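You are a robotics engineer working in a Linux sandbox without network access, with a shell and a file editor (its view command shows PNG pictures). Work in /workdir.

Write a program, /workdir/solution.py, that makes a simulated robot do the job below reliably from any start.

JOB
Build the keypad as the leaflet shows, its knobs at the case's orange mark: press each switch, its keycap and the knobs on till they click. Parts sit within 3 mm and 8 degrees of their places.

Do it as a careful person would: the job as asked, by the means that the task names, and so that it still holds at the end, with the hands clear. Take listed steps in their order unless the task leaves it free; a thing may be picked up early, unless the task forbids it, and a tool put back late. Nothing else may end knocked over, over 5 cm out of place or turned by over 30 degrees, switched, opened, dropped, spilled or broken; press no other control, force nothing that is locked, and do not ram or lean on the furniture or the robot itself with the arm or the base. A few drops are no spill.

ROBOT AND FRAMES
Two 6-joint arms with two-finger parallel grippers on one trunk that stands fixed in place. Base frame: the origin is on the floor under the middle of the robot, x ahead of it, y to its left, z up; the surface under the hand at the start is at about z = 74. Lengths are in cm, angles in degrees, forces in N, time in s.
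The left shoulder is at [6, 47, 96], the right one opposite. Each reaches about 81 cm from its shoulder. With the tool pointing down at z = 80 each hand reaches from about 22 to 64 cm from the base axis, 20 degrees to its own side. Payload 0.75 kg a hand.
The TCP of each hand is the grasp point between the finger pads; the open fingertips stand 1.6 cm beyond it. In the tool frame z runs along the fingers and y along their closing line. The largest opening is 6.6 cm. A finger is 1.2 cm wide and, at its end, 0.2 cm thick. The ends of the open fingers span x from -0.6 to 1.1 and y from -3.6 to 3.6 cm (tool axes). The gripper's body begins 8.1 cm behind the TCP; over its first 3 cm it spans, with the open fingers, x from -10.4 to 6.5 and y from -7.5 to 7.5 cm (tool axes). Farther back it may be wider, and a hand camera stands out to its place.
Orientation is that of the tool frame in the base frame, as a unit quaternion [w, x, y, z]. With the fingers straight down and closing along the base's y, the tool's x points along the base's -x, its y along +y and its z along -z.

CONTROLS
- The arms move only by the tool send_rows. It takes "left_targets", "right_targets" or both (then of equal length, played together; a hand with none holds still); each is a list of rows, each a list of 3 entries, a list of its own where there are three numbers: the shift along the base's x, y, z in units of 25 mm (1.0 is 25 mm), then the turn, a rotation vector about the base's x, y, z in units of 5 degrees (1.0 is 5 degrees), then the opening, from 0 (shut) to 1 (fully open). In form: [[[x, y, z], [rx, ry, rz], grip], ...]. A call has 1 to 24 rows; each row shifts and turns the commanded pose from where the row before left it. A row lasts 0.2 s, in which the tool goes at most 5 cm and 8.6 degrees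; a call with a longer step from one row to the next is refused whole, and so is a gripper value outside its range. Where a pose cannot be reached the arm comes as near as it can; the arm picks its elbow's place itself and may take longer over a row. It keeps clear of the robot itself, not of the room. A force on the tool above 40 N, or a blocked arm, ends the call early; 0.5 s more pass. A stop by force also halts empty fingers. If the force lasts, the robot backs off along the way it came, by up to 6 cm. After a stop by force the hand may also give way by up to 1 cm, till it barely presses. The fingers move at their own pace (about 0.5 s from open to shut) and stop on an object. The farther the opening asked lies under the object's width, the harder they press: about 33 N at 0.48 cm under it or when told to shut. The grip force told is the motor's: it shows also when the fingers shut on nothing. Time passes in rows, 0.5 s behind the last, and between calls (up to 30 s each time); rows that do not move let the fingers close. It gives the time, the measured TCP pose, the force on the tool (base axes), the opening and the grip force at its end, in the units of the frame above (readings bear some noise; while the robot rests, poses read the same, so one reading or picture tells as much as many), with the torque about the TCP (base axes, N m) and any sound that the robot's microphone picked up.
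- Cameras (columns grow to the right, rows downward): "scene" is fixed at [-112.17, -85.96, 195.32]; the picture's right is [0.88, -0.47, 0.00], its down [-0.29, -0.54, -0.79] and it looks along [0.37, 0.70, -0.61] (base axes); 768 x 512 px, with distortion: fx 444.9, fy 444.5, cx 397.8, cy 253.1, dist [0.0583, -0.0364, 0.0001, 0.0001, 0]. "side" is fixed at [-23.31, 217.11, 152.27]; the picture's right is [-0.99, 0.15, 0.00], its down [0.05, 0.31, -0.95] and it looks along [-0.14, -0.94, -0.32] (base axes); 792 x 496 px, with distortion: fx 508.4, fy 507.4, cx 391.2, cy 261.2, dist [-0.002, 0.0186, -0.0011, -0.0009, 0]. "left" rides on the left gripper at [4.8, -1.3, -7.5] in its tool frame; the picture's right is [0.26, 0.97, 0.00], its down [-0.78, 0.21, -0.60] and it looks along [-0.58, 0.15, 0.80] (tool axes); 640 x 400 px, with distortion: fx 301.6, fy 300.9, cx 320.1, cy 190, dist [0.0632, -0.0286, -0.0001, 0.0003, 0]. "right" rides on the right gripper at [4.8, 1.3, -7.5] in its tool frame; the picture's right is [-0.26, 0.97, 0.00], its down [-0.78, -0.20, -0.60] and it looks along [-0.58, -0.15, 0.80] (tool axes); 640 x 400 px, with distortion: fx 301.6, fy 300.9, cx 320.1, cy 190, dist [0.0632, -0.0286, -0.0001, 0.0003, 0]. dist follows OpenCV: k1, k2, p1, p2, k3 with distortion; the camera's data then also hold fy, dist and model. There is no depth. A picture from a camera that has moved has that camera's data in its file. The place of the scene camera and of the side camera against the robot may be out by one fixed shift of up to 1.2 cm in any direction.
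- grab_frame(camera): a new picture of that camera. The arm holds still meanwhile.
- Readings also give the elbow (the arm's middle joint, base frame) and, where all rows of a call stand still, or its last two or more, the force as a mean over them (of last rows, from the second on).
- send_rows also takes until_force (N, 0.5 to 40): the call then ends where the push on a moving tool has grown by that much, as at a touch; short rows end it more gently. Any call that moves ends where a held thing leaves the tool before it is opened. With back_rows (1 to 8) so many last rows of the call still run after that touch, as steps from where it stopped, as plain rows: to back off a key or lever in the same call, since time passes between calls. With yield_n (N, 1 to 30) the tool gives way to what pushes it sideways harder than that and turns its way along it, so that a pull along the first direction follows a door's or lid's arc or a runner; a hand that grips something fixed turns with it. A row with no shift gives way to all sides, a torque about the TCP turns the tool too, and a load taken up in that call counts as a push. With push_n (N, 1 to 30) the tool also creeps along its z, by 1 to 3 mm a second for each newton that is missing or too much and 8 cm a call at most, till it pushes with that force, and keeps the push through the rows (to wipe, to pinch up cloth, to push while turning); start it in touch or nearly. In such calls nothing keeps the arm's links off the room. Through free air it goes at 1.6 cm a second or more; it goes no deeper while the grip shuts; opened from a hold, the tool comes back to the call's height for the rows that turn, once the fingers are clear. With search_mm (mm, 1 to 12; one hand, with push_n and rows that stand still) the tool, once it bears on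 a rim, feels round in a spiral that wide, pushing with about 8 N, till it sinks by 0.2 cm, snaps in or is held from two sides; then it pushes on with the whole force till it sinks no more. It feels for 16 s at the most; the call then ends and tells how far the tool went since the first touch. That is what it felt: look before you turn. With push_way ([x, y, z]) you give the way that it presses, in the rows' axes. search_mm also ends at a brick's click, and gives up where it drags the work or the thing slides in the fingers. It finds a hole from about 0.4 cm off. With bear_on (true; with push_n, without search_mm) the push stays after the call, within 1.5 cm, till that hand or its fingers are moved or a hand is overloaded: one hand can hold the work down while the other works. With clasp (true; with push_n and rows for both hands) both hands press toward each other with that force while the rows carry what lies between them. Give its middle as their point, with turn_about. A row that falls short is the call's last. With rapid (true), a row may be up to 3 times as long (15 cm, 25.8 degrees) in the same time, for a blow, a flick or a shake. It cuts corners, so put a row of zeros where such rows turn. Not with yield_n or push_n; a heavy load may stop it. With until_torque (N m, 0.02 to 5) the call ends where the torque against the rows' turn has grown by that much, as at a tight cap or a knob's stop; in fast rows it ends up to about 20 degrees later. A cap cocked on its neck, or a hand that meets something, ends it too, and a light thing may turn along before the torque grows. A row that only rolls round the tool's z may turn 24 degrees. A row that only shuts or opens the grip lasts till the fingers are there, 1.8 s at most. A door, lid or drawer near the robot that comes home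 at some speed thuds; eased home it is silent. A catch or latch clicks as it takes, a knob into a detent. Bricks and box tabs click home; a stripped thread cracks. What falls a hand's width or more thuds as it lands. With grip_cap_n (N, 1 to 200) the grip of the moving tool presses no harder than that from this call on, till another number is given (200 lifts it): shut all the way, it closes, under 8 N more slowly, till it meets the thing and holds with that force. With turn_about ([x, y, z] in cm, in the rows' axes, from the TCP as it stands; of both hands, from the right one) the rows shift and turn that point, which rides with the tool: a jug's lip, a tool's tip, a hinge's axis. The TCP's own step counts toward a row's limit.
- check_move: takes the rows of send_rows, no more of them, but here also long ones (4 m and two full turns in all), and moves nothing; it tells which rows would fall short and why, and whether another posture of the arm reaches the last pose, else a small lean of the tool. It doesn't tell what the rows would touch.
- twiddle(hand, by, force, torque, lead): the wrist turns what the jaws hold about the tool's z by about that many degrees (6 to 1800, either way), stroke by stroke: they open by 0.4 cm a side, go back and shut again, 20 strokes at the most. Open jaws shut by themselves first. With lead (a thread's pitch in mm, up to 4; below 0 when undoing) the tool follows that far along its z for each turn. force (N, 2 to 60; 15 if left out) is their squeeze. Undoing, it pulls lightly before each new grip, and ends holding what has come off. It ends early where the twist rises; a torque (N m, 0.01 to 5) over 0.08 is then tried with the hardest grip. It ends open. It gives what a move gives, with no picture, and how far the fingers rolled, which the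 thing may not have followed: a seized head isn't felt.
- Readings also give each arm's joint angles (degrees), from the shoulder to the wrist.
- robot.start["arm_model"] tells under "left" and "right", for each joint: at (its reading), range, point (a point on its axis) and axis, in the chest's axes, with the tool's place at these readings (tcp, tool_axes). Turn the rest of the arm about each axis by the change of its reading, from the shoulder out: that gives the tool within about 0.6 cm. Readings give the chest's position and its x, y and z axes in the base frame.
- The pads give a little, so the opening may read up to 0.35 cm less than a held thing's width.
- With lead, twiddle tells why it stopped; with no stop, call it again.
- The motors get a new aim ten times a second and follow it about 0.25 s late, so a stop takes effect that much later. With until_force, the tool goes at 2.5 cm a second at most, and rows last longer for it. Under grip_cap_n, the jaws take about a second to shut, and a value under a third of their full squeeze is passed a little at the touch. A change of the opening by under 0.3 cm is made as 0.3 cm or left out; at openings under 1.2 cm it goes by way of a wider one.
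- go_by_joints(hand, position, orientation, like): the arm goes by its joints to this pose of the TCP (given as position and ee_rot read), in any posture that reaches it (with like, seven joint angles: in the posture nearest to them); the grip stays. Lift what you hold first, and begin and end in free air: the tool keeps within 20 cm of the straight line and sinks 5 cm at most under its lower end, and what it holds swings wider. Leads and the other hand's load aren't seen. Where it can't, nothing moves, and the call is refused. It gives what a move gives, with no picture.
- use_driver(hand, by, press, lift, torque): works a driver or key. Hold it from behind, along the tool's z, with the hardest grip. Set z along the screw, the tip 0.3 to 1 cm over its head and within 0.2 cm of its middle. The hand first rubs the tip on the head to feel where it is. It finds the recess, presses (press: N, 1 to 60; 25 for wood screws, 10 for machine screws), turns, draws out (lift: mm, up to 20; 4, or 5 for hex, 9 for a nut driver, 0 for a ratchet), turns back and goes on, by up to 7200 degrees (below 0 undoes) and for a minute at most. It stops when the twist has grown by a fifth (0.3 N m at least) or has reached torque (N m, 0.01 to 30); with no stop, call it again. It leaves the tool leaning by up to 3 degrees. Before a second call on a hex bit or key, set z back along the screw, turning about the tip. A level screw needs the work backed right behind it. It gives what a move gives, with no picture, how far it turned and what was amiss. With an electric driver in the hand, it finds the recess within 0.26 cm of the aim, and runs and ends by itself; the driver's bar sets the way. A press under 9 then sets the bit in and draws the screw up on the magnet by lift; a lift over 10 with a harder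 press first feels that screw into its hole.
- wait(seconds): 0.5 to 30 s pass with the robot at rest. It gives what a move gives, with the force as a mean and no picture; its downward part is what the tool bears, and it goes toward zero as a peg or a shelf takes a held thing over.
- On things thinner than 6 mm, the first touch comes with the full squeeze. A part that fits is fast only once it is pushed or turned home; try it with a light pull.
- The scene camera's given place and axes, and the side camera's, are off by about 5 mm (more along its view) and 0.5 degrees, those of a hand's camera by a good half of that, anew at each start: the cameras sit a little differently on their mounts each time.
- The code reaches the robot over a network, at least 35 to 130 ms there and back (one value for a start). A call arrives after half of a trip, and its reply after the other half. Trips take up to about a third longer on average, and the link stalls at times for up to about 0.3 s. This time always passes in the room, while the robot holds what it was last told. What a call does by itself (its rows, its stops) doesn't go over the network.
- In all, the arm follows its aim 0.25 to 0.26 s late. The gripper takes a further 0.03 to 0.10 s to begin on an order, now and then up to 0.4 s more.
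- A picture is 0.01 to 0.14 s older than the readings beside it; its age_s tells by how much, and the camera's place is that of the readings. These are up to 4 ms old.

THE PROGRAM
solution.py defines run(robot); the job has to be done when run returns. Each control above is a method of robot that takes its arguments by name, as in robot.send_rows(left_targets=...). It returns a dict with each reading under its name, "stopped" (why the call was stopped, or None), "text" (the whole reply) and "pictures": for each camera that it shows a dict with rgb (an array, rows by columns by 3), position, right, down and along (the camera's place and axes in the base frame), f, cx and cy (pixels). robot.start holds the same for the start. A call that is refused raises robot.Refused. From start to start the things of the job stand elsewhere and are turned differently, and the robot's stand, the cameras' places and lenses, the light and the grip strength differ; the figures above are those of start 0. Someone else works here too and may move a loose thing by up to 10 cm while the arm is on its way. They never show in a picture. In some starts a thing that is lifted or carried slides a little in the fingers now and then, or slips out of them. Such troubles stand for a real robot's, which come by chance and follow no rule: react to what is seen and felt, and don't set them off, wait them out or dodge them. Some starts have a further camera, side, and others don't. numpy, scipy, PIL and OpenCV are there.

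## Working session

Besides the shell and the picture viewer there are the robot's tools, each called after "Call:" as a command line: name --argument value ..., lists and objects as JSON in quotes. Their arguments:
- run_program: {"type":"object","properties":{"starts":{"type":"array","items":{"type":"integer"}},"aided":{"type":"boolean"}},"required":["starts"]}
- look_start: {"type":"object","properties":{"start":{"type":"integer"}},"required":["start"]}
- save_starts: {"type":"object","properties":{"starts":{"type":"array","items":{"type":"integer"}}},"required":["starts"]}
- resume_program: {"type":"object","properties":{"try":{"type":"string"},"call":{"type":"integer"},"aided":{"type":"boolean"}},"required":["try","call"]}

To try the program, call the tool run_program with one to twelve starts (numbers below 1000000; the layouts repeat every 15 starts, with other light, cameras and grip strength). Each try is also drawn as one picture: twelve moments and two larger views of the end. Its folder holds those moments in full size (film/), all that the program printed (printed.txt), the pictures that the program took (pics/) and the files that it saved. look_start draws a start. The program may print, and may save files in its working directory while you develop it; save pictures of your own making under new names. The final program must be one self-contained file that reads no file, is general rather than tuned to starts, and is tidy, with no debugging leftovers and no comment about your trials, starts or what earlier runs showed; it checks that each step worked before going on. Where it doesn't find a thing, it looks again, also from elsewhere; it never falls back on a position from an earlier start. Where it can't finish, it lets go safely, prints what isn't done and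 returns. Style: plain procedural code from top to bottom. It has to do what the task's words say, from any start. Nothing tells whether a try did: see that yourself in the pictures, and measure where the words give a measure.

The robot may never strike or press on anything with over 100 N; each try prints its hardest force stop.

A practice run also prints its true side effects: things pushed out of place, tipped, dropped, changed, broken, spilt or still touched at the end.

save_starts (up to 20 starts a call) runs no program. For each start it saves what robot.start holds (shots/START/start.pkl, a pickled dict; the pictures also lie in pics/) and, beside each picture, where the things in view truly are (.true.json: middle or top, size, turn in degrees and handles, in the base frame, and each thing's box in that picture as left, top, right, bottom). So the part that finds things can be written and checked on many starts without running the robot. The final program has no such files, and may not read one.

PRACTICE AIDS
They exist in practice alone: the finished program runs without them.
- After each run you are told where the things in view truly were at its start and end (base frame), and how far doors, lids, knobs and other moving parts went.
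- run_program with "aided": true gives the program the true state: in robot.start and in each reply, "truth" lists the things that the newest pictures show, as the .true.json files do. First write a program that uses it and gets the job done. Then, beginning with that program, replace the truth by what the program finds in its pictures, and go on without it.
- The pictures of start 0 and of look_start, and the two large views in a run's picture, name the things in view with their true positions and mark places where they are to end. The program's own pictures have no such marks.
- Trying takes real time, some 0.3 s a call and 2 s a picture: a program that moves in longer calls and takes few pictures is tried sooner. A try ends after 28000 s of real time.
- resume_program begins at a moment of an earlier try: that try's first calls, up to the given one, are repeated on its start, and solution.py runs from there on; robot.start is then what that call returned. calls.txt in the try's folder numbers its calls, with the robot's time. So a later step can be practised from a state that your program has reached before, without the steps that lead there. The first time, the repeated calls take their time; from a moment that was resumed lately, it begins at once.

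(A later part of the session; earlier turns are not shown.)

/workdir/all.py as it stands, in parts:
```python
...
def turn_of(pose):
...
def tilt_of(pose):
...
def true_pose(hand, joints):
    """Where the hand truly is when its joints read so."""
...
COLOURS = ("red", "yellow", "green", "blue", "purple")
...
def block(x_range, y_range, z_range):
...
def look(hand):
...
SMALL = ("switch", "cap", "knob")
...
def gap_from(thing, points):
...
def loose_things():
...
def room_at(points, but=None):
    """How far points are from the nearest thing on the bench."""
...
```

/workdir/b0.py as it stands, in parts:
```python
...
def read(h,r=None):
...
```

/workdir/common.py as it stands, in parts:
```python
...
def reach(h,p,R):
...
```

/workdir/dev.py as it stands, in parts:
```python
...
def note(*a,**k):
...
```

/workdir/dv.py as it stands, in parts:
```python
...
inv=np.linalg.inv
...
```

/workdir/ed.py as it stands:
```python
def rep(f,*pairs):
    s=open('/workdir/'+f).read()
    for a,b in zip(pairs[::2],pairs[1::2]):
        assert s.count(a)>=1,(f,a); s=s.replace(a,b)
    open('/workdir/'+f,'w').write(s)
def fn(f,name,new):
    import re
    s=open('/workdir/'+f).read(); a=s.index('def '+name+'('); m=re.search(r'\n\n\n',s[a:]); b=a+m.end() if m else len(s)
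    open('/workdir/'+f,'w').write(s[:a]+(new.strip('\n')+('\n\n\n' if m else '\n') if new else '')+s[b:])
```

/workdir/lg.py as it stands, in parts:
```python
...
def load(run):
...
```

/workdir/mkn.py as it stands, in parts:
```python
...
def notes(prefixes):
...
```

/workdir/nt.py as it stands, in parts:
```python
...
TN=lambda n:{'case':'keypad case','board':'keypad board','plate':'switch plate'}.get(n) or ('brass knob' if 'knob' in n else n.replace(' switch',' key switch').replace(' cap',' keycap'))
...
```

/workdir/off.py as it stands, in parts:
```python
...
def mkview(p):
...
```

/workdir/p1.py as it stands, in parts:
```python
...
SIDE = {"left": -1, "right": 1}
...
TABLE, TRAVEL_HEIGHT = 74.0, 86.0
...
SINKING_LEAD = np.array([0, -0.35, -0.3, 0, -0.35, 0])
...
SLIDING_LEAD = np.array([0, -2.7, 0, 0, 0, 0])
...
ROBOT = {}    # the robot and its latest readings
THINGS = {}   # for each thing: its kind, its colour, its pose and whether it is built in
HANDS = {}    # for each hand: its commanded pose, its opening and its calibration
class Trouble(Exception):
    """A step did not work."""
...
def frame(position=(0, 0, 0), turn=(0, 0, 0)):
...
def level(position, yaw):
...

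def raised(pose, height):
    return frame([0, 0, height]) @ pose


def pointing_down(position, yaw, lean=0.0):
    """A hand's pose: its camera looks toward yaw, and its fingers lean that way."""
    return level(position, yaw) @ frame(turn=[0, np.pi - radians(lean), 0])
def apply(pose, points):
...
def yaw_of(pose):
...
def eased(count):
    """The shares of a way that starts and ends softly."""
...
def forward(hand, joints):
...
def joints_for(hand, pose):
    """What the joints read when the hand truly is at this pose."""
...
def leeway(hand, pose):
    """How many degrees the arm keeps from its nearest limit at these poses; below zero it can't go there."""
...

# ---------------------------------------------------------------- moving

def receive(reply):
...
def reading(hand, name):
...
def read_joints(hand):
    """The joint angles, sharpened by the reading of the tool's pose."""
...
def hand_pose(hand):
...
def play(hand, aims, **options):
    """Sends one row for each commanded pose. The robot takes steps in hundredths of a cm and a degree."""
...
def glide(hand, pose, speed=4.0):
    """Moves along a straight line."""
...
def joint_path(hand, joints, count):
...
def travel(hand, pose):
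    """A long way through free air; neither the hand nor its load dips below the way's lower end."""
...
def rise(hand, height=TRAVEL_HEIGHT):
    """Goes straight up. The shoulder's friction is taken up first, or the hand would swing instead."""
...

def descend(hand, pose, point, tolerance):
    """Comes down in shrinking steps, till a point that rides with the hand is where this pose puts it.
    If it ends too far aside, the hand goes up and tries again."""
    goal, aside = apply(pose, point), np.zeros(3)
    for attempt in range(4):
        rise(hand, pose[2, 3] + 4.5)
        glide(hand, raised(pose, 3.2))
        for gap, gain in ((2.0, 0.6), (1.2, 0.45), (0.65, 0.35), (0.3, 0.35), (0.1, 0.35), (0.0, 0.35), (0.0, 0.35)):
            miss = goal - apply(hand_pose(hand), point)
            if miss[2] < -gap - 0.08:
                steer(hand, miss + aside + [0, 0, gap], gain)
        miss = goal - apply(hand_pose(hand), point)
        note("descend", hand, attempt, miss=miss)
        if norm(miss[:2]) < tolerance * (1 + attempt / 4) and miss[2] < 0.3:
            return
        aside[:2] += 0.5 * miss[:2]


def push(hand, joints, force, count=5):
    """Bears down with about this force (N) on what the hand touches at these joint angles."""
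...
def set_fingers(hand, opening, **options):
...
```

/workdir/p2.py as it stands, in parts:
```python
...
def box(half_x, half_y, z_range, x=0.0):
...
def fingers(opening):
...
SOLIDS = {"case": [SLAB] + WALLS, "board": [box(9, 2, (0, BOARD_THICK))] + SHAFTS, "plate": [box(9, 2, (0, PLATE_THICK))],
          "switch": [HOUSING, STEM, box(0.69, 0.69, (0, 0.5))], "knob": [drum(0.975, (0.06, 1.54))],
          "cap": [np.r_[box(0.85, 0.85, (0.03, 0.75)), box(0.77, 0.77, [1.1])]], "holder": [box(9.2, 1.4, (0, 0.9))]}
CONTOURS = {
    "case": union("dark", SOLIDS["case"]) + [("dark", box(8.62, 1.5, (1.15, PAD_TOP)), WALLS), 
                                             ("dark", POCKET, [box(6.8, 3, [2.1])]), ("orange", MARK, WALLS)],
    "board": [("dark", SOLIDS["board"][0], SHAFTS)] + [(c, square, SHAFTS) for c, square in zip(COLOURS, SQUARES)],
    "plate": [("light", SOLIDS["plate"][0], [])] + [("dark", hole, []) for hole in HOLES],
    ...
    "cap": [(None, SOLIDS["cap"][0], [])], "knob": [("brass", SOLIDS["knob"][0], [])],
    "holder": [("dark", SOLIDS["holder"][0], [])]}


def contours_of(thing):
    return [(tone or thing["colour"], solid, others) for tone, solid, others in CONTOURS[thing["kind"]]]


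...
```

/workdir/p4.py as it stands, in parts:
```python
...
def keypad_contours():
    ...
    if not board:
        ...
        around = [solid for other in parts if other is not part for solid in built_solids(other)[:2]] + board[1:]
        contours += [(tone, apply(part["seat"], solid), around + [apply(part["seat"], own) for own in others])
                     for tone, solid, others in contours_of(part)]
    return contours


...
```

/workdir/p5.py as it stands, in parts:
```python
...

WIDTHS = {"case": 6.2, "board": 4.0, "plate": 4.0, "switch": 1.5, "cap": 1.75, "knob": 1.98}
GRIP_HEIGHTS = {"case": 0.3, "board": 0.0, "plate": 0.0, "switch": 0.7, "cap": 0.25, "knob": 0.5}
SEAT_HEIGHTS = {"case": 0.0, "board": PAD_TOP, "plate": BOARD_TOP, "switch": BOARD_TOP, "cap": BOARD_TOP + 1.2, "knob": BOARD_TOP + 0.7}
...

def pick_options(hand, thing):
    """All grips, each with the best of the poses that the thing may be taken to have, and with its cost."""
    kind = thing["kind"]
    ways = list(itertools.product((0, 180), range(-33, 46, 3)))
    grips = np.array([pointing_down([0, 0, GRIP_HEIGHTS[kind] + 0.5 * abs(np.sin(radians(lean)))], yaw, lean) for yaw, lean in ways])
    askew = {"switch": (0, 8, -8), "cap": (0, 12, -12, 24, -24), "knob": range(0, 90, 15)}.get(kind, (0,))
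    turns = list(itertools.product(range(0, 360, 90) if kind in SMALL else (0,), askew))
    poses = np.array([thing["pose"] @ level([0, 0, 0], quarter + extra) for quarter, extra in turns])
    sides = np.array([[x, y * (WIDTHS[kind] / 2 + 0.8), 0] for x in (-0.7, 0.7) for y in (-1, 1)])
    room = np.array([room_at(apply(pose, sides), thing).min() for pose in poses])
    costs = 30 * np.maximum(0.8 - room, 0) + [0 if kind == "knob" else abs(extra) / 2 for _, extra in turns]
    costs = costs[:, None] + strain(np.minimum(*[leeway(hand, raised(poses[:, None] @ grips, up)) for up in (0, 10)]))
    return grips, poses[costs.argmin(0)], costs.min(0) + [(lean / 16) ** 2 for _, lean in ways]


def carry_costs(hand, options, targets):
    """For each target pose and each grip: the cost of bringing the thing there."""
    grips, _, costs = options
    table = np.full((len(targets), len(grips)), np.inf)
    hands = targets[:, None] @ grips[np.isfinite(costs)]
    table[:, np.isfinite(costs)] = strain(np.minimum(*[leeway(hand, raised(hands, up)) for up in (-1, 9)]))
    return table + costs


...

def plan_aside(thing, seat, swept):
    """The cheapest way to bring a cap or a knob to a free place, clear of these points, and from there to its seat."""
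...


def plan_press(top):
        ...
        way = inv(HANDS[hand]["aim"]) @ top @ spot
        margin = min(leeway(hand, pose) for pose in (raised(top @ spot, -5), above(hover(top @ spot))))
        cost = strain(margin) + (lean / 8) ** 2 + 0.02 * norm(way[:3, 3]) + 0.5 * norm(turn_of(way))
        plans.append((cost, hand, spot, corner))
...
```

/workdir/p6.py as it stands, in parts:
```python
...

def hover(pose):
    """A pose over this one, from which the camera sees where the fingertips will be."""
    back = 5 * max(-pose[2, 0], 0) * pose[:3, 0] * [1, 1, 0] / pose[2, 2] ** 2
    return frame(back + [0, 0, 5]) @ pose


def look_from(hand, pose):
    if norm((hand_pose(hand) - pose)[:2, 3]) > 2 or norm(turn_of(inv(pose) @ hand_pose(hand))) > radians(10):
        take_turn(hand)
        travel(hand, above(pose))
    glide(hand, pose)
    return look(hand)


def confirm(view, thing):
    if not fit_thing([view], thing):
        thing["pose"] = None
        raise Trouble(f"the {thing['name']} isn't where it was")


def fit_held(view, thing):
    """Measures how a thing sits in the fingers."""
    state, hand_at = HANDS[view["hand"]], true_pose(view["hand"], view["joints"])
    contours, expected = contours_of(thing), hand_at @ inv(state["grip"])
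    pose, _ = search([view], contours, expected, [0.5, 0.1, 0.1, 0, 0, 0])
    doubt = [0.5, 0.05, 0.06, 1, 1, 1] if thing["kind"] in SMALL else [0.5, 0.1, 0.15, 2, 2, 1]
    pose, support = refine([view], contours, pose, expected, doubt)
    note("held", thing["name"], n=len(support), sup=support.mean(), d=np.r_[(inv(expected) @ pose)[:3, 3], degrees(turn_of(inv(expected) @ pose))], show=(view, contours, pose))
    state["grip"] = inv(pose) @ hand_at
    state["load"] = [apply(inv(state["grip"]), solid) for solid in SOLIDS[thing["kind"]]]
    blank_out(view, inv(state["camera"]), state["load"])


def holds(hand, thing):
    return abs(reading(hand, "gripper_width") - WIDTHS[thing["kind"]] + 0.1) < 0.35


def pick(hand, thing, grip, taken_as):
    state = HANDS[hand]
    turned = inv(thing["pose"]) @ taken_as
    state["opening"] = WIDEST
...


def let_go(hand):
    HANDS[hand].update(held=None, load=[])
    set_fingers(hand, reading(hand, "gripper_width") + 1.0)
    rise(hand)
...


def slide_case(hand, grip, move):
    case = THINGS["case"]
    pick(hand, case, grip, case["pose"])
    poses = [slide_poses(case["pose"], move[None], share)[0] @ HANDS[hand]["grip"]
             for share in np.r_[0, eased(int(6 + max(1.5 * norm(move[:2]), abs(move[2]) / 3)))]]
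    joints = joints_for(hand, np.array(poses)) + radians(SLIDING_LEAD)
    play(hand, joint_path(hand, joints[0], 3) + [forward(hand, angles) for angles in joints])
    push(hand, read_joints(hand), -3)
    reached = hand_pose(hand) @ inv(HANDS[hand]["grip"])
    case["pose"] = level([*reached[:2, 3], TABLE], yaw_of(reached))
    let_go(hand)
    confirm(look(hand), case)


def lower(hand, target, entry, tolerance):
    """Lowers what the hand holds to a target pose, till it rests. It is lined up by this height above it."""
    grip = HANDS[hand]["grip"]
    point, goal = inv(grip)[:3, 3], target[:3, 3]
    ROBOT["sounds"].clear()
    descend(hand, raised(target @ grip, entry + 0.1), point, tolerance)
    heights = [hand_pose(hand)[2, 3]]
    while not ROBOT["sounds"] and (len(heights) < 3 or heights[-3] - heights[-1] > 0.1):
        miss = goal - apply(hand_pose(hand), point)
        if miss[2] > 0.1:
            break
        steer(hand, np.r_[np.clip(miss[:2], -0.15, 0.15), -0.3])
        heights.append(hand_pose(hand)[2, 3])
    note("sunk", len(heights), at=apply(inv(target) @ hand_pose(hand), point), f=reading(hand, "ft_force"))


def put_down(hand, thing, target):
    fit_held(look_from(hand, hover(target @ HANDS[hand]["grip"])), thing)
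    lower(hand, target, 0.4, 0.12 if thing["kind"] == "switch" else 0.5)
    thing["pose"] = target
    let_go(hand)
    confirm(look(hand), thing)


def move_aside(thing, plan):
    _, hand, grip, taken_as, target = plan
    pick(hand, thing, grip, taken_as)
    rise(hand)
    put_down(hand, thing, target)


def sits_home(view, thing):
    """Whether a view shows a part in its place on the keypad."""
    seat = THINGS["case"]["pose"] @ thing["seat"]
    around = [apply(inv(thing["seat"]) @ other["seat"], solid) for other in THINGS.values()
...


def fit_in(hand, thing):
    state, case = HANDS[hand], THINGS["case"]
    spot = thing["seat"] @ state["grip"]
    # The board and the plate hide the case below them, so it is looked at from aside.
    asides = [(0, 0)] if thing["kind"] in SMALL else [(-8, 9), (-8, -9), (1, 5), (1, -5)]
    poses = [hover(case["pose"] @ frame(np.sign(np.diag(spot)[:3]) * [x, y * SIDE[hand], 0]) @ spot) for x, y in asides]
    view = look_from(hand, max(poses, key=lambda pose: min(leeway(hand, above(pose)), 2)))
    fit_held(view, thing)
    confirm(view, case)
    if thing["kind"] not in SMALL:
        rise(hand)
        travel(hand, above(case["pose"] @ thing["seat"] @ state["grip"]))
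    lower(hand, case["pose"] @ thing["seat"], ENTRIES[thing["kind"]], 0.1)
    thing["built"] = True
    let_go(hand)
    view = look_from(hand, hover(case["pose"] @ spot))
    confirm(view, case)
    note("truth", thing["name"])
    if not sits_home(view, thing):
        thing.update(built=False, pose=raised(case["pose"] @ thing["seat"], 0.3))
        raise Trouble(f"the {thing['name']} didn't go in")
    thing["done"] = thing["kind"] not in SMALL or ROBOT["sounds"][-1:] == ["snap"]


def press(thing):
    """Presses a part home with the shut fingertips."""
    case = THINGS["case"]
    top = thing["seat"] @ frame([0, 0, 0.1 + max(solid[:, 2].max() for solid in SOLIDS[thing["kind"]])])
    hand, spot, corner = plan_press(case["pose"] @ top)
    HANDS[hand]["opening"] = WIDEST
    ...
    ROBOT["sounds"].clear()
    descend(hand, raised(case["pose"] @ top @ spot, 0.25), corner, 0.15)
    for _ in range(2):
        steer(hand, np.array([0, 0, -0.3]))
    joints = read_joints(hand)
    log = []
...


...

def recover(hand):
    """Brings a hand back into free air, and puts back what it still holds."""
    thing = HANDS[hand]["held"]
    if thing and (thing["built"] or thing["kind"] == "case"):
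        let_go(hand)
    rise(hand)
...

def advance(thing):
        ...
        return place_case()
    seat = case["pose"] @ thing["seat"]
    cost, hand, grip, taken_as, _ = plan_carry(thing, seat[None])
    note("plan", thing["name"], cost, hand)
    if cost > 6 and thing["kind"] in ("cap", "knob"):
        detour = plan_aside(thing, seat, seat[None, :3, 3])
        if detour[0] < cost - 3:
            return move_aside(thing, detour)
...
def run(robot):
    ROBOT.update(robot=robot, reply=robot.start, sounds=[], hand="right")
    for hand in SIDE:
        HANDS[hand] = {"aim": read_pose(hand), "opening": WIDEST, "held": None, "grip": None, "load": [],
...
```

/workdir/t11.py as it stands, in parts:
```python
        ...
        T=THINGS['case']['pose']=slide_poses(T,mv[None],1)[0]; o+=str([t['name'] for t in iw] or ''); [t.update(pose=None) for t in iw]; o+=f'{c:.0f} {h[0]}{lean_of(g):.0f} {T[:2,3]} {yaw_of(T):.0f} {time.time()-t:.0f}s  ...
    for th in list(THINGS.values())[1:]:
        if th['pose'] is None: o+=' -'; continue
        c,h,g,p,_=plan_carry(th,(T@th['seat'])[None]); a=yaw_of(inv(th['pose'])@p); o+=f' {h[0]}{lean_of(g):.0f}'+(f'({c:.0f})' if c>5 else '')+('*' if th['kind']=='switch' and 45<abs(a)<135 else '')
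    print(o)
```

```bash
cd /workdir && python - <<'E'
from ed import *
fn('p1.py','raised','''
def raised(pose, height):
    pose = pose.copy()
    pose[..., 2, 3] += height
    return pose
''')
fn('p1.py','steer','''
def steer(hand, miss):
    """One step of a descent. The joints stick and slip, so a sideways miss is made up only by half."""
    start, shift = HANDS[hand]["aim"], np.r_[0.5 * miss[:2], min(miss[2], 0)]
    play(hand, [frame(shift * share) @ start for share in eased(3)])
''')
fn('p1.py','descend','''
def descend(hand, pose, point, tolerance):
    """Comes down in even steps, till a point that rides with the hand is where this pose puts it.
    If it ends too far off, the hand goes up and tries again."""
    goal = apply(pose, point)
    for attempt in range(4):
        glide(hand, raised(pose, 3.6))
        for gap in (2.7, 1.8, 0.9, 0.03):
            steer(hand, goal + [0, 0, gap] - apply(hand_pose(hand), point))
        miss = goal - apply(hand_pose(hand), point)
        note("descend", hand, attempt, miss=miss)
        if norm(miss[:2]) < tolerance * (1 + attempt / 3) and abs(miss[2]) < 0.25:
            return
        rise(hand)
    raise Trouble(f"the {hand} hand can't get down to its place")
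''')
rep('p1.py','''# ---------------------------------------------------------------- moving
''','''def hover(pose):
    """A pose over this one, from which the camera sees where the fingertips will be."""
    over = raised(pose, 5)
    over[..., :2, 3] += 5 * (np.maximum(-pose[..., 2, 0], 0) / pose[..., 2, 2] ** 2)[..., None] * pose[..., :2, 0]
    return over


def above(pose):
    return raised(pose, np.maximum(TRAVEL_HEIGHT - pose[..., 2, 3], 3))


def strain(hand, pose):
    """What it costs to come down to these poses: nothing far from the arm's limits, and endlessly much beyond them."""
    margin = np.min([leeway(hand, stop) for stop in (above(hover(pose)), raised(pose, 6), raised(pose, -1))], 0)
    return np.where(margin > 0, 6 * np.exp(-np.maximum(margin, 0) / 2.5), np.inf)


# ---------------------------------------------------------------- moving
''')
fn('p5.py','strain',''); fn('p6.py','above',''); fn('p6.py','hover','')
fn('p5.py','pick_options','''
def pick_options(hand, thing):
    """All grips, each with the best of the poses that the thing may be taken to have, and with its cost."""
    kind = thing["kind"]
    ways = list(itertools.product((-6, -3, 0, 3, 6) if kind == "holder" else (0,), (0, 180), range(-33, 46, 3)))
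    grips = np.array([pointing_down([x, 0, GRIP_HEIGHTS[kind] + 0.5 * abs(np.sin(radians(lean)))], yaw, lean)
                      for x, yaw, lean in ways])
    askew = {"switch": (0, 8, -8), "cap": (0, 12, -12, 24, -24), "knob": range(0, 90, 15)}.get(kind, (0,))
    turns = list(itertools.product(range(0, 360, 90) if kind in SMALL else (0,), askew))
    poses = np.array([thing["pose"] @ level([0, 0, 0], quarter + extra) for quarter, extra in turns])
    sides = np.array([[x, y * (WIDTHS[kind] / 2 + 0.8), 0] for x in (-0.7, 0.7) for y in (-1, 1)])
    room = np.array([room_at(apply(pose, sides), thing).min() for pose in poses])
    costs = 30 * np.maximum(0.8 - room, 0) + [0 if kind == "knob" else abs(extra) / 2 for _, extra in turns]
    costs = costs[:, None] + strain(hand, poses[:, None] @ grips)
    # With the camera underneath, a leaning hand sees its load from the side and judges it less well.
    return grips, poses[costs.argmin(0)], costs.min(0) + [(x / 4) ** 2 + max(lean / 12, -lean / 17) ** 2 for x, _, lean in ways]
''')
rep('p5.py','''    hands = targets[:, None] @ grips[np.isfinite(costs)]
    table[:, np.isfinite(costs)] = strain(np.minimum(*[leeway(hand, raised(hands, up)) for up in (-1, 9)]))
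''','''    table[:, np.isfinite(costs)] = strain(hand, targets[:, None] @ grips[np.isfinite(costs)])
''','''        margin = min(leeway(hand, pose) for pose in (raised(top @ spot, -5), above(hover(top @ spot))))
        cost = strain(margin) +''','''        cost = strain(hand, raised(top @ spot, -2)) +''',
'WIDTHS = {"case": 6.2,','WIDTHS = {"case": 6.2, "holder": 2.8,','GRIP_HEIGHTS = {"case": 0.3,','GRIP_HEIGHTS = {"case": 0.3, "holder": 0.25,',
'def plan_aside(','''def plan_holder(switches):
    """Chooses a short slide that brings the switches' holder into better reach.
    Gives what that gains, the hand, the holder, the grip and the move."""
    places = np.array([switch["pose"][:2, 3] for switch in switches])
    way = np.linalg.svd(places - places.mean(0))[2][0]
    start = level([*places.mean(0), TABLE], degrees(np.arctan2(way[1], way[0])))
    holder = {"name": "holder", "kind": "holder", "pose": start, "built": False}
    moves = np.array([[0, 0, 0]] + [[3.6 * np.cos(a), 3.6 * np.sin(a), 0] for a in radians(range(90, 271, 30))])
    ends, costs = slide_poses(start, moves, 1), np.zeros(len(moves))
    for index, end in enumerate(ends):
        rim = apply(end, block(range(-9, 10), (-1.4, 0, 1.4), [0]))
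        for thing in loose_things():
            if thing["kind"] == "switch":
                moved = dict(thing, pose=end @ inv(start) @ thing["pose"])
                costs[index] += min(plan_carry(moved, seat_of(thing)[None])[0], 30) ** 2 / 6
            elif index and gap_from(thing, rim).min() < 1.5:
                costs[index] = np.inf
    cost, hand, grip, _, end = plan_carry(holder, ends, costs)
    return costs[0] - cost, hand, holder, grip, np.r_[(end - start)[:2, 3], 0]


def plan_aside(''','def pick_options(','''def seat_of(thing):
    return THINGS["case"]["pose"] @ thing["seat"]


def pick_options(''',
'''    room = np.array([room_at(apply(pose, sides), thing).min() for pose in poses])''','''    room = np.array([room_at(apply(pose, sides), thing).min() if kind != "switch" else 1 for pose in poses])''')
fn('p6.py','slide_case','''
def slide(hand, thing, grip, move):
    """Draws the case or the holder over the table."""
    pick(hand, thing, grip, thing["pose"])
    poses = [slide_poses(thing["pose"], move[None], share)[0] @ HANDS[hand]["grip"]
             for share in np.r_[0, eased(int(6 + max(1.5 * norm(move[:2]), abs(move[2]) / 3)))]]
    joints = joints_for(hand, np.array(poses)) + radians(SLIDING_LEAD if thing["kind"] == "case" else 2 * SINKING_LEAD)
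    play(hand, joint_path(hand, joints[0], 3) + [forward(hand, angles) for angles in joints])
    push(hand, read_joints(hand), -3)
    reached = hand_pose(hand) @ inv(HANDS[hand]["grip"])
    thing["pose"] = level([*reached[:2, 3], TABLE], yaw_of(reached))
    let_go(hand)
    confirm(look(hand), thing)
''')
fn('p6.py','lower','''
def lower(hand, target, entry, tolerance):
    """Lowers what the hand holds toward a target pose, lined up by this height above it, till it rests.
    Gives how far above the target that is."""
    grip = HANDS[hand]["grip"]
    point, goal = inv(grip)[:3, 3], target[:3, 3]
    ROBOT["sounds"].clear()
    descend(hand, raised(target @ grip, entry + 0.2), point, tolerance)
    for _ in range(6):
        miss = goal - apply(hand_pose(hand), point)
        if ROBOT["sounds"] or miss[2] > 0.15 or reading(hand, "ft_force")[2] > 8:
            break
        steer(hand, np.r_[np.clip(miss[:2], -0.15, 0.15), np.clip(miss[2], -0.7, -0.3)])
    note("sunk", _, at=apply(inv(target) @ hand_pose(hand), point), f=reading(hand, "ft_force"))
    return apply(hand_pose(hand), point)[2] - goal[2]


def snapped():
    return ROBOT["sounds"][-1:] in (["snap"], ["click"])


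def goes_in(hand, thing, target):
    """Tries to set a part in. A cap or a knob would topple from its stem, so it is pressed on while it is held."""
    height = lower(hand, target, ENTRIES[thing["kind"]], 0.11)
    if thing["kind"] not in ("cap", "knob"):
        return height < ENTRIES[thing["kind"]] - 0.12
    for _ in range(6 if height < 0.7 * ENTRIES[thing["kind"]] else 0):
        if not snapped() and reading(hand, "ft_force")[2] < 19:
            steer(hand, np.array([0, 0, -0.25]))
    note("onstem", snapped(), at=(inv(target) @ hand_pose(hand) @ inv(HANDS[hand]["grip"]))[:3, 3], f=reading(hand, "ft_force"))
    return snapped()
''')
fn('p6.py','fit_in','''
def fit_in(hand, thing):
    state, case = HANDS[hand], THINGS["case"]
    spot = thing["seat"] @ state["grip"]
    # The board and the plate hide the case below them, so it is looked at from aside.
    asides = [(0, 0)] if thing["kind"] in SMALL else [(-8, 9), (-8, -9), (1, 5), (1, -5)]
    poses = [hover(case["pose"] @ frame(np.sign(np.diag(spot)[:3]) * [x, y * SIDE[hand], 0]) @ spot) for x, y in asides]
    for nudge in (0, 0, 0.12, -0.12):
        rise(hand)
        view = look_from(hand, max(poses, key=lambda pose: min(leeway(hand, above(pose)), 2)))
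        fit_held(view, thing)
        confirm(view, case)
        if thing["kind"] not in SMALL:
            rise(hand)
            travel(hand, above(seat_of(thing) @ state["grip"]))
        if goes_in(hand, thing, seat_of(thing) @ frame([nudge, 0, 0])):
            break
    else:
        raise Trouble(f"the {thing['name']} doesn't go in")
    thing["built"] = True
    let_go(hand, 2.5)
    view = look_from(hand, hover(case["pose"] @ spot))
    confirm(view, case)
    note("truth", thing["name"])
    if not sits_home(view, thing):
        thing.update(built=False, pose=raised(seat_of(thing), 0.3))
        raise Trouble(f"the {thing['name']} didn't go in")
    thing["done"] = thing["kind"] not in SMALL or snapped()
''')
rep('p6.py','def let_go(hand):','def let_go(hand, room=1.4):','set_fingers(hand, reading(hand, "gripper_width") + 1.0)','set_fingers(hand, reading(hand, "gripper_width") + room)',
'ROBOT["sounds"][-1:] == ["snap"]','snapped()','slide_case(hand, grip, move)','slide(hand, case, grip, move)',
'doubt = [0.5, 0.05, 0.06, 1, 1, 1]','doubt = [0.15, 0.05, 0.06, 1, 1, 1]',
'''    if thing and (thing["built"] or thing["kind"] == "case"):
''','''    if not thing or thing["built"] or thing["kind"] in ("case", "holder"):
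''',
'''    pick(hand, thing, grip, taken_as)
    rise(hand)
    fit_in(hand, thing)''','''    pick(hand, thing, grip, taken_as)
    fit_in(hand, thing)''',
'''    seat = case["pose"] @ thing["seat"]
    cost,''','''    if thing["kind"] == "switch" and not ROBOT["holder placed"]:
        return place_holder()
    seat = seat_of(thing)
    cost,''','if cost > 6 and','if cost > 4 and','detour[0] < cost - 3','detour[0] < cost + 2 and thing["origin"] is None',
'sounds=[], hand="right")','sounds=[], hand="right")\n    ROBOT["holder placed"] = False',
'def recover(hand):','''def place_holder():
    """If the switches stand at the very end of the arms' reach, their holder is drawn a little nearer."""
    ROBOT["holder placed"] = True
    switches = [thing for thing in loose_things() if thing["kind"] == "switch"]
    if len(switches) == len(COLOURS):
        gain, hand, holder, grip, move = plan_holder(switches)
        note("holder", gain, hand, move)
        if gain > 12:
            slide(hand, holder, grip, move)
            for switch in switches:
                switch["pose"] = holder["pose"] @ inv(holder["origin"]) @ switch["pose"]


def recover(hand):''',
'''    descend(hand, raised(case["pose"] @ top @ spot, 0.25), corner, 0.15)
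    for _ in range(2):
        steer(hand, np.array([0, 0, -0.3]))
''','''    descend(hand, raised(case["pose"] @ top @ spot, 0.3), corner, 0.17)
    steer(hand, np.array([0, 0, -0.65]))
''','seat = THINGS["case"]["pose"] @ thing["seat"]','seat = seat_of(thing)')
rep('t11.py',"    for th in list","    g,h,H,gr,mv=plan_holder([t for t in THINGS.values() if t['kind']=='switch']); o+=f' H{g:.0f} {h[0]}{lean_of(gr):.0f} {gr[0,3]:.0f} |'\n    if g>12: [t.update(pose=frame(mv)@t['pose']) for t in THINGS.values() if t['kind']=='switch']\n    for th in list")
E
python t11.py
```

```text
0 301 r-33 [34.5 -2. ] -39 5s | H6 r-21 -3 | l-3 l-3 r-12* r-33(7)* r-9* r-27* r-18* r0 r-6 r-18 r0 r0 r0 r0
1 350 r39 [34.5 -6. ] -44 3s | H0 r-3 0 | l-12 l-27(5) r0* r-12* r0* r-6* r-3* r-18 r0 r-9 - r0 r0 r0
2 350 l0 [33.  0.] 140 4s | H-inf l-33 -6 | l0 l0 r-15* r-27* r-12* r-24* r-18* r0 r0 r27(6) r0 r0 r0 r-6
3 338 l3 [31.5 -2. ] 68 4s | H4 r-18 -3 | l-3 l-3 r-12* r-27(5)* r-9* r-21* r-21* r-6 r-3 l42(20) r0 r0 r3 r9
4 380 l-24 [34.5  0. ] -31 4s | H1 r-9 0 | l0 l0 r-3* r-24 r0* r-18 r-9 r-3 r-3 r-3 r-3 r0 r0 r0
5 353 l-18 [34.5 -2. ] 33 4s | H4 r-9 -3 | l0 l0 r-6* r-27(5)* r-3* r-18* r-12* r-3 r0 - r0 r0 r-6 r-12
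6 220 l-6 [33.  4.] -139 4s | H-inf l-33 -6 | l0 l-15 r-24* r-33(11)* r-21* r-30(5)* r-24(6)* l6 r-18 r-12 r-6 r3 - r-18
7 ['green cap']80 l0 [37.5 10. ] 89 4s | H-inf l-33 -6 | l0 l0 r42(21) l-27* r-33(7)* l-33(6)* l39(19)* r-9 r-12 - r-24 l-18 l-33 l-3
8 ['red cap']316 l-9 [31.5  2. ] -81 4s | H-inf l-33 -6 | l0 l0 r-18* r-30* r-12* r-24* r-18* - r-9 r-12 r9 r0 r0 r0
9 ['outer knob']297 r33 [34.5  0. ] 145 4s | H-1 r-9 3 | l0 l0 r-6* r-18* r-3* r-12* r-9* r0 r0 r-9 r0 r3 r0 -
10 374 l-9 [33. -2.] 135 4s | H-5 r-21 -6 | l-3 l0 r-12* r-27* r-9* r-21* r-18* r9 r0 r0 r0 r0 r0 r-21
11 336 l-3 [31.5  6. ] -99 4s | H-2 r-18 -3 | l0 l0 r-24* r-24* r-15* r-18* r-12* l-18 r-18 l-18 r9 r-15 r0 l-3
12 8 r-12 [34.5 -4. ] -43 3s | H2 r-21 -3 | l-6 l-21 r-12* r-33(5)* r-9* r-24* r-18* r0 r-3 r-21 r0 r-9 r0 r0
13 338 l0 [31.5 -2. ] -97 4s | H-inf l-33 -6 | l0 l-3 r-15* r-24* r15* r-21* r-18* r-6 r-3 l-33(13) - r-3 r0 r-3
14 355 l-9 [31.5  0. ] 92 5s | H-1 r-15 0 | l0 l0 r-6* r-15* r3* r-9* r-6* r-6 r0 r18 r-6 r0 r-6 r-12
```

```bash
cd /workdir && cat > t28.py <<'E'
from off import *
from mkn import notes
from nt import TN
for r,d in notes(sys.argv[1:]):
    L=d['log']; N=d['notes']
    for i,x in enumerate(N):
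        if x['a'][0]=='grip' and ('switch' in x['a'][1] or 'cap' in x['a'][1]):
            T=x['state'][1][x['a'][1]]; ask=(yaw_of(inv(T['pose'])@T['origin'])+45)%90-45
            sup=[round(y['k']['sup'],2) for y in N[i+1:i+4] if y['a'][0]=='held']
            if abs(ask)>1 or min(sup+[1])<.7:
                pics=[k for k,e in enumerate(L) if e['name']=='grab_frame']; k=np.searchsorted(pics,x['n'])
                print(r,i,x['a'][1],'ask %.0f lean %.0f w %.2f'%(ask,x['k']['lean'],x['k']['width']),np.array(sup),[[(t['yaw'],t['tilt']) for t in L[p]['r']['truth'] if t['name']==TN(x['a'][1])] for p in pics[k-1:k+2]])
E
python t28.py 030
```

```text
030_start30 110 yellow switch ask 0 lean 39 w 1.44 [0.55 0.6 ] [[(-95.0, 0)], [(-96.0, 4)], [(48.0, 4)]]
030_start30 184 purple switch ask 0 lean -21 w 1.44 [0.65 0.88] [[(-95.0, 0)], [(-94.0, 9)], [(49.0, 4)]]
030_start31 81 yellow switch ask 0 lean -12 w 1.47 [0.54 0.86] [[(-102.0, 0)], [(-103.0, 9)], [(43.0, 9)]]
030_start33 144 purple switch ask 0 lean 18 w 1.44 [0.68 0.76] [[(-91.0, 0)], [(-92.0, 4)], [(-23.0, 4)]]
030_start34 79 yellow switch ask -0 lean -24 w 1.48 [0.62 0.69] [[(-117.0, 0)], [(-117.0, 14)], [(-31.0, 14)]]
030_start34 131 blue switch ask -0 lean -15 w 1.44 [0.46 0.55] [[(-118.0, 0)], [(-120.0, 12)], [(-32.0, 11)]]
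030_start37 97 red switch ask -8 lean 45 w 1.44 [0.6  0.54] [[(-96.0, 0)], [(-106.0, 1)], [(178.0, 1)]]
030_start37 139 green switch ask 0 lean -33 w 1.44 [0.58 0.68] [[(-97.0, 0)], [(-97.0, 12)], [(-91.0, 11)]]
030_start37 159 blue switch ask 0 lean 33 w 1.44 [0.79 0.58] [[(-97.0, 0)], [(-99.0, 4)], [(-92.0, 4)]]
030_start37 179 purple switch ask 0 lean 42 w 1.44 [0.41 0.38] [[(-96.0, 0)], [(-95.0, 3)], [(-95.0, 3)]]
030_start37 239 purple switch ask 8 lean 42 w 1.40 [0.5  0.62] [[(-96.0, 18)], [(-79.0, 16)], [(-79.0, 17)]]
```

```bash
cd /workdir && cat > t28.py <<'E'
from off import *
from mkn import notes
from nt import TN
O=[]
for r,d in notes(sys.argv[2:]):
    L=d['log']; N=d['notes']
    for i,x in enumerate(N):
        if x['a'][0]=='grip' and sys.argv[1] in x['a'][1]:
            T=x['state'][1][x['a'][1]]; HANDS.update(x['state'][0]); h=N[i-1]['a'][1]; ROBOT['reply']=L[x['n']-2]['r']; P=hand_pose(h)
            ask=(yaw_of(inv(T['pose'])@T['origin'])+45)%90-45 if T.get('origin') is not None else 0
            F=level(T['pose'][:3,3],degrees(np.arctan2(P[1,1],P[0,1]))-90); a=(inv(F)@P)[:3,3]
            pics=[k for k,e in enumerate(L) if e['name']=='grab_frame']; k=np.searchsorted(pics,x['n'])
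            tl=[t['tilt'] for p in pics[k:k+2] for t in L[p]['r']['truth'] or [] if t['name']==TN(x['a'][1])]
            sk=[y['k']['at'] for y in N[i:i+12] if y['a'][0]=='sunk'][:1]
            O.append((tl[0] if tl else -1,'%s %d ask %.0f lean %.0f w %.2f'%(r[4:],i,ask,x['k']['lean'],x['k']['width']),a,tl,*sk))
for o in sorted(O,key=lambda o:o[0]): print(*o[1:])
E
python t28.py switch 028 030
```

```text
start2 51 ask 0 lean -15 w 1.45 [0.05 0.03 0.77] [0, 1] [ 0.03 -0.07 -0.04]
start2 70 ask 0 lean -27 w 1.45 [0.05 0.05 0.63] [0, 1] [0.03 0.02 0.16]
start2 127 ask 0 lean -18 w 1.45 [0.08 0.04 0.75] [0, 0] [ 0.05 -0.04 -0.01]
start4 89 ask 0 lean 0 w 1.45 [-0.01  0.03  0.63] [0, 0] [-0.01  0.05  0.13]
start34 107 ask -0 lean 0 w 1.33 [ 0.04 -0.04  0.78] [0, 0] [-0.01  0.09  0.15]
start32 136 ask 0 lean -18 w 1.46 [-0.17 -0.07  0.79] [1, 1] [ 0.   -0.05  0.05]
start37 97 ask -8 lean 45 w 1.44 [0.03 0.1  0.85] [1, 1] [-0.16 -0.03  0.09]
start31 110 ask 0 lean 0 w 1.47 [0.13 0.06 0.66] [2, 2] [-0.02  0.11  0.04]
start31 156 ask 0 lean -3 w 1.36 [-0.02 -0.02  0.8 ] [2, 2] [0.04 0.07 0.01]
start32 99 ask 0 lean -12 w 1.46 [0.12 0.06 0.8 ] [2, 1] [ 0.01 -0.12 -0.08]
start32 113 ask 0 lean -24 w 1.46 [0.09 0.08 0.92] [2, 2] [ 0.02 -0.09 -0.07]
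start33 57 ask 0 lean -12 w 1.44 [0.11 0.01 0.83] [2, 1] [ 0.03 -0.05  0.07]
start2 108 ask 0 lean -24 w 1.45 [ 0.1  -0.02  0.86] [3, 3] [ 0.02 -0.02  0.11]
start4 51 ask 0 lean -6 w 1.45 [ 0.06 -0.08  0.48] [3, 2] [-0.03  0.03  0.23]
start4 127 ask 0 lean -9 w 1.43 [-0.05  0.04  0.77] [3, 4] [0.   0.04 0.06]
start30 130 ask 0 lean -12 w 1.44 [ 0.12 -0.01  0.73] [3, 2] [-0.02  0.12  0.04]
start32 57 ask 0 lean -15 w 1.46 [0.15 0.02 0.79] [3, 3] [ 0.02 -0.   -0.08]
start32 77 ask 0 lean -27 w 1.46 [0.06 0.   0.93] [3, 3] [ 0.03 -0.23  0.44]
start34 160 ask 0 lean -9 w 1.44 [ 0.04 -0.02  0.84] [3, 2] [ 0.    0.11 -0.04]
start37 179 ask 0 lean 42 w 1.44 [ 0.09 -0.    0.9 ] [3, 3] [-0.25  0.12  0.07]
start4 108 ask 0 lean -15 w 1.45 [-0.02  0.02  0.28] [4, 4] [-0.02 -0.1   0.43]
start30 110 ask 0 lean 39 w 1.44 [ 0.07 -0.    1.09] [4, 4] [-0.1   0.19  0.36]
start33 79 ask 0 lean -27 w 1.44 [0.15 0.04 0.74] [4, 4] [-0.01  0.01  0.11]
start33 121 ask 0 lean 21 w 1.44 [ 0.08 -0.03  0.92] [4, 2] [ 0.23  0.03 -0.04]
start33 144 ask 0 lean 18 w 1.44 [0.07 0.06 0.83] [4, 4] [ 0.18 -0.03 -0.09]
start37 159 ask 0 lean 33 w 1.44 [0.1  0.04 0.97] [4, 4] [-0.13 -0.    0.01]
start2 89 ask 0 lean -12 w 1.45 [0.01 0.07 0.76] [5, 4] [ 0.   -0.04 -0.05]
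start30 153 ask 0 lean -30 w 1.44 [0.12 0.11 0.87] [5, 4] [-0.09  0.01  0.11]
start30 58 ask 0 lean -15 w 1.44 [-0.07 -0.11  0.66] [6, 2] [-0.14  0.34  0.34]
start31 58 ask 0 lean 0 w 1.45 [0.1  0.09 0.74] [6, 5] [0.01 0.09 0.03]
start37 118 ask 0 lean -24 w 1.44 [-0.11  0.05  0.74] [6, 5] [-0.07  0.08  0.12]
start33 100 ask 0 lean -6 w 1.43 [0.13 0.11 0.7 ] [7, 7] [0.04 0.05 0.03]
start31 130 ask 0 lean -6 w 1.45 [0.09 0.08 0.79] [8, 7] [ 0.03  0.14 -0.04]
start30 184 ask 0 lean -21 w 1.44 [-0.12 -0.15  0.84] [9, 4] [-0.02  0.13  0.17]
start31 81 ask 0 lean -12 w 1.47 [0.1  0.14 0.72] [9, 9] [-0.    0.1   0.13]
start4 70 ask 0 lean -24 w 1.45 [ 0.15 -0.14  0.55] [10, 9] [-0.02  0.03  0.34]
start34 57 ask -0 lean -3 w 1.44 [-0.15  0.18  0.66] [10, 9] [0.04 0.13 0.22]
start34 131 ask -0 lean -15 w 1.44 [ 0.01 -0.13  0.87] [12, 11] [0.02 0.28 0.13]
start37 139 ask 0 lean -33 w 1.44 [-0.07 -0.13  0.8 ] [12, 11] [-0.06 -0.21  0.26]
start34 79 ask -0 lean -24 w 1.48 [ 0.   -0.1   0.83] [14, 14] [-0.01  0.02  0.07]
start37 239 ask 8 lean 42 w 1.40 [-0.05 -0.16  1.03] [16, 17] [-0.21 -0.06 -0.01]
```

```bash
cd /workdir && python - <<'E'
from ed import *
fn('p5.py','plan_holder',''); fn('p6.py','place_holder','')
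rep('p5.py',' "holder": 2.8,','',' "holder": 0.25,','')
fn('p5.py','pick_options','''
def pick_options(hand, thing):
    """All grips, each with the best of the poses that the thing may be taken to have, and with its cost.
    A small part may be taken by any side, and a little askew: the fingers turn it square."""
    kind = thing["kind"]
    ways = list(itertools.product((0, 180), range(-33, 46, 3), (0, 8, -8) if kind == "switch" else (0,)))
    grips = np.array([frame([0, 0, GRIP_HEIGHTS[kind] + 0.5 * abs(np.sin(radians(lean)))], radians([roll, 0, 0]))
                      @ pointing_down([0, 0, 0], yaw, lean) for yaw, lean, roll in ways])
    askew = range(0, 90, 15) if kind == "knob" else (0, 8, -8) if kind in SMALL else (0,)
    turns = list(itertools.product(range(0, 360, 90) if kind in SMALL else (0,), askew))
    poses = np.array([thing["pose"] @ level([0, 0, 0], quarter + extra) for quarter, extra in turns])
    sides = np.array([[x, y * (WIDTHS[kind] / 2 + 0.8), 0] for x in (-0.7, 0.7) for y in (-1, 1)])
    room = np.array([room_at(apply(pose, sides), thing).min() for pose in poses])
    costs = 30 * np.maximum(0.8 - room, 0) + [0 if kind == "knob" else abs(extra) / 3 for _, extra in turns]
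    costs = costs[:, None] + strain(hand, poses[:, None] @ grips)
    # With the camera underneath, a leaning hand sees its load from the side and judges it less well.
    slants = [max(lean / 12, -lean / 17) ** 2 + abs(roll) / 2 for _, lean, roll in ways]
    return grips, poses[costs.argmin(0)], costs.min(0) + slants
''')
fn('p6.py','slide','''
def slide_case(hand, grip, move):
    case = THINGS["case"]
    pick(hand, case, grip, case["pose"])
    poses = [slide_poses(case["pose"], move[None], share)[0] @ HANDS[hand]["grip"]
             for share in np.r_[0, eased(int(6 + max(1.5 * norm(move[:2]), abs(move[2]) / 3)))]]
    joints = joints_for(hand, np.array(poses)) + radians(SLIDING_LEAD)
    play(hand, joint_path(hand, joints[0], 3) + [forward(hand, angles) for angles in joints])
    push(hand, read_joints(hand), -3)
    reached = hand_pose(hand) @ inv(HANDS[hand]["grip"])
    case["pose"] = level([*reached[:2, 3], TABLE], yaw_of(reached))
    let_go(hand)
    confirm(look(hand), case)
''')
rep('p6.py','slide(hand, case, grip, move)','slide_case(hand, grip, move)','''    if thing["kind"] == "switch" and not ROBOT["holder placed"]:
        return place_holder()
''','','\n    ROBOT["holder placed"] = False','')
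rep('p2.py',''', "holder": [box(9.2, 1.4, (0, 0.9))]}''','}',''',
    "holder": [("dark", SOLIDS["holder"][0], [])]}''','}','def contours_of(thing):\n    return [(tone or thing["colour"], solid, others) for tone, solid, others in CONTOURS[thing["kind"]]]',
'''def contours_of(thing, pose=np.eye(4), around=()):
    """A thing's contours at a pose, as far as they lie clear of these solids."""
    return [(tone or thing["colour"], apply(pose, solid), [apply(pose, own) for own in others] + list(around))
            for tone, solid, others in CONTOURS[thing["kind"]]]''')
rep('p4.py','''        contours += [(tone, apply(part["seat"], solid), around + [apply(part["seat"], own) for own in others])
                     for tone, solid, others in contours_of(part)]
''','''        contours += contours_of(part, part["seat"], around)
''')
fn('p6.py','fit_held','''
def fit_held(view, thing):
    """Measures how a thing sits in the fingers. It can turn only about the place where they pinch it."""
    state, hand_at = HANDS[view["hand"]], true_pose(view["hand"], view["joints"])
    pinch = frame(state["grip"][:3, 3])
    contours, expected = contours_of(thing, inv(pinch)), hand_at @ inv(state["grip"]) @ pinch
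    roll = 6 if thing["kind"] == "switch" else 1
    doubt = [0.15, 0.04, 0.06, roll, 1.5, 1] if thing["kind"] in SMALL else [0.5, 0.1, 0.15, 2, 2, 1]
    pose, _ = search([view], contours, expected, [0.4, 0.1, 0.1, 2 * roll, 0, 0])
    pose, support = refine([view], contours, pose, expected, doubt)
    note("held", thing["name"], n=len(support), sup=support.mean(), d=np.r_[(inv(expected) @ pose)[:3, 3], degrees(turn_of(inv(expected) @ pose))], tilt=tilt_of(pose), show=(view, contours, pose))
    state["grip"] = pinch @ inv(pose) @ hand_at
    state["load"] = [apply(inv(state["grip"]), solid) for solid in SOLIDS[thing["kind"]]]
    blank_out(view, inv(state["camera"]), state["load"])
''')
s=open('t11.py').read(); a=s.index("    g,h,H,gr,mv="); b=s.index("    for th in list"); open('t11.py','w').write(s[:a]+s[b:].replace("+('*' if","+('~' if abs(g[2,1])>.05 else '')+('/' if th['kind']!='knob' and 3<a%90<87 else '')+('' if"))
E
python t11.py
cat > t29.py <<'E'
# offline fit_held against truth
from off import *
import off
from nt import TN
for run in sys.argv[2:]:
    d,P=lg.load(run); N=d['notes']
    for i,x in enumerate(N):
        if x['a'][0]=='held' and sys.argv[1] in x['a'][1]:
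            p=[p for p in P if p['i']<x['n']][-1]; h=p['h']; first='pick' in p['tag']; g=HANDS[h]['grip'] if not first else None
            HANDS.update(x['state'][0]); THINGS.update(x['state'][1])
            if not first: HANDS[h]['grip']=g
            out={}; off.note=lambda *a,**k: out.update(k); fit_held(mkview(p),THINGS[x['a'][1]])
            print(*(('\n',run[4:],i,x['a'][1]) if first else '|'),'%.2f>%.2f'%(x['k']['sup'],out['sup']),out['d'][:5] if first else '','tilt %.0f'%out['tilt'],[t['tilt'] for t in p['truth'] if t['name']==TN(x['a'][1])],end=' ')
E
python t29.py switch 030_start30 030_start31 030_start34 030_start37
```

```text
0 301 r-33 [34.5 -2. ] -39 6s | l-3 l-3 r-12 r-33(7) r-9 r-27 r-18 r0 r-6 r-18 r0 r0 r0 r0
1 350 r39 [34.5 -6. ] -44 7s | l-12 l-27(5) r0 r-12 r0 r-6 r-3 r-18 r0 r-9 - r0 r0 r0
2 348 l0 [33.  0.] 140 5s | l0 l0 r-15 r-27 r-12 r-24 r-18 r0 r0 r-27(6)/ r0 r0 r0 r-6
3 338 l3 [31.5 -2. ] 68 6s | l-3 l-3 r-12 r-27(5) r-9 r-21 r-21 r-6 r-3 l42(18)/ r0 r0 r3 r9
4 380 l-24 [34.5  0. ] -31 5s | l0 l0 r-3 r-24 r0 r-18 r-9 r-3 r-3 r-3 r-3 r0 r0 r0
5 353 l-18 [34.5 -2. ] 33 6s | l0 l0 r-6 r-27(5) r-3 r-18 r-12 r-3 r0 - r0 r0 r-6 r-12
6 175 l-6 [33.  4.] -139 5s | l0 l-15 r-24 r-33(9)/ r-21 r-30(5) r-24(6) l6 r-18 r-12 r-6 r3 - r-18
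7 90 l-3 [48. 10.] 89 5s | l-3 l-3 r-33(12)~/ l-27 r-33(9)~ l-33(5) l-33(12)~ l-24 l-21 l-6 l-33(inf) l-18 l-33 l-3
8 316 l-9 [40.5  6. ] -93 6s | l0 l0 r-33(10)~ r-33(5) r-27 r-24 r-21 l0 r-33 r-27 r21 r-18 r-9 r-3
9 ['outer knob']297 r33 [34.5  0. ] 145 6s | l0 l0 r-6 r-18 r-3 r-12 r-9 r0 r0 r-9 r0 r3 r0 -
10 374 l-9 [33. -2.] 135 6s | l-3 l0 r-12 r-27 r-9 r-21 r-18 r9 r0 r0 r0 r0 r0 r-21
11 336 l-3 [31.5  6. ] -99 7s | l0 l0 r-24 r-24 r-15 r-18 r-12 l-18 r-18 l-18 r9 r-15 r0 l-3
12 8 r-12 [34.5 -4. ] -43 5s | l-6 l-21 r-12 r-33(5) r-9 r-24 r-18 r0 r-3 r-21 r0 r-9 r0 r0
13 338 l0 [31.5 -2. ] -97 5s | l0 l-3 r-15 r-24 r15 r-21 r-18 r-6 r-3 l-33(11)/ - r-3 r0 r-3
14 307 l-9 [31.5  0. ] 92 7s | l0 l0 r-6 r-15 r3 r-9 r-6 r-6 r0 r18 r-6 r0 r-6 r-12

 start30 59 red switch 0.73>0.92 [ 0.07 -0.01  0.02  7.11  0.55] tilt 7 [6] | 0.90>0.89  tilt 3 [2] 
 start30 111 yellow switch 0.55>0.58 [-0.16 -0.01  0.05 -3.73  0.02] tilt 4 [4] | 0.60>0.63  tilt 4 [4] 
 start30 131 green switch 0.79>0.84 [-0.09  0.    0.02  4.49  0.22] tilt 4 [3] | 0.95>0.92  tilt 2 [2] 
 start30 154 blue switch 0.98>0.98 [-0.08 -0.01  0.02 -2.43 -0.79] tilt 3 [5] | 0.93>0.96  tilt 3 [4] 
 start30 185 purple switch 0.65>0.90 [ 0.02 -0.01  0.    8.84 -0.25] tilt 9 [9] | 0.88>0.88  tilt 5 [4] 
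 start31 59 red switch 0.77>0.89 [ 0.02 -0.01  0.04 -2.1   0.41] tilt 2 [6] | 0.91>0.93  tilt 2 [5] 
 start31 82 yellow switch 0.54>0.60 [-0.03  0.    0.02 -5.13  0.44] tilt 5 [9] | 0.86>0.98  tilt 8 [9] 
 start31 111 green switch 0.86>0.88 [-0.02  0.    0.02  0.44  0.17] tilt 1 [2] | 0.91>0.95  tilt 1 [2] 
 start31 131 blue switch 0.76>0.79 [-0.02 -0.    0.03 -3.37  0.65] tilt 4 [8] | 0.95>1.00  tilt 4 [7] 
 start31 157 purple switch 0.96>0.98 [-0.02 -0.    0.02  2.51  0.29] tilt 3 [2] | 0.77>0.82  tilt 4 [2] 
 start34 58 red switch 0.86>0.98 [ 0.1  -0.    0.03 -5.36  0.16] tilt 5 [10] | 0.98>1.00  tilt 4 [9] 
 start34 80 yellow switch 0.62>0.80 [-0.08 -0.02  0.05  3.53  0.21] tilt 4 [14] | 0.69>1.00  tilt 15 [14] 
 start34 108 green switch 0.94>0.94 [-0.04  0.   -0.01 -0.24 -0.14] tilt 0 [0] | 0.96>1.00  tilt 2 [0] 
 start34 132 blue switch 0.46>0.74 [-0.12 -0.03  0.05  9.66  0.73] tilt 10 [12] | 0.55>0.88  tilt 14 [11] 
 start34 161 purple switch 0.96>0.98 [-0.09 -0.    0.02 -3.56 -0.12] tilt 4 [3] | 0.91>0.98  tilt 4 [2] 
 start37 98 red switch 0.60>0.63 [-0.01  0.01  0.03 -0.69  0.4 ] tilt 1 [1] | 0.54>0.45  tilt 0 [1] 
 start37 119 yellow switch 0.77>0.82 [-0.01  0.01  0.02 -4.03 -0.26] tilt 4 [6] | 0.84>0.95  tilt 4 [5] 
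 start37 140 green switch 0.58>0.88 [-0.   -0.03  0.05 11.32 -0.27] tilt 12 [12] | 0.68>0.92  tilt 11 [11] 
 start37 160 blue switch 0.79>0.82 [-0.01 -0.03  0.01  3.09 -0.38] tilt 3 [4] | 0.58>0.64  tilt 4 [4] 
 start37 180 purple switch 0.41>0.45 [-0.18 -0.02  0.11  3.83 -0.32] tilt 4 [3] | 0.38>0.56  tilt 4 [3] 
 start37 240 purple switch 0.50>0.51 [-0.13 -0.    0.05 -1.22 -0.4 ] tilt 1 [16] | 0.62>0.62  tilt 2 [17] 
```

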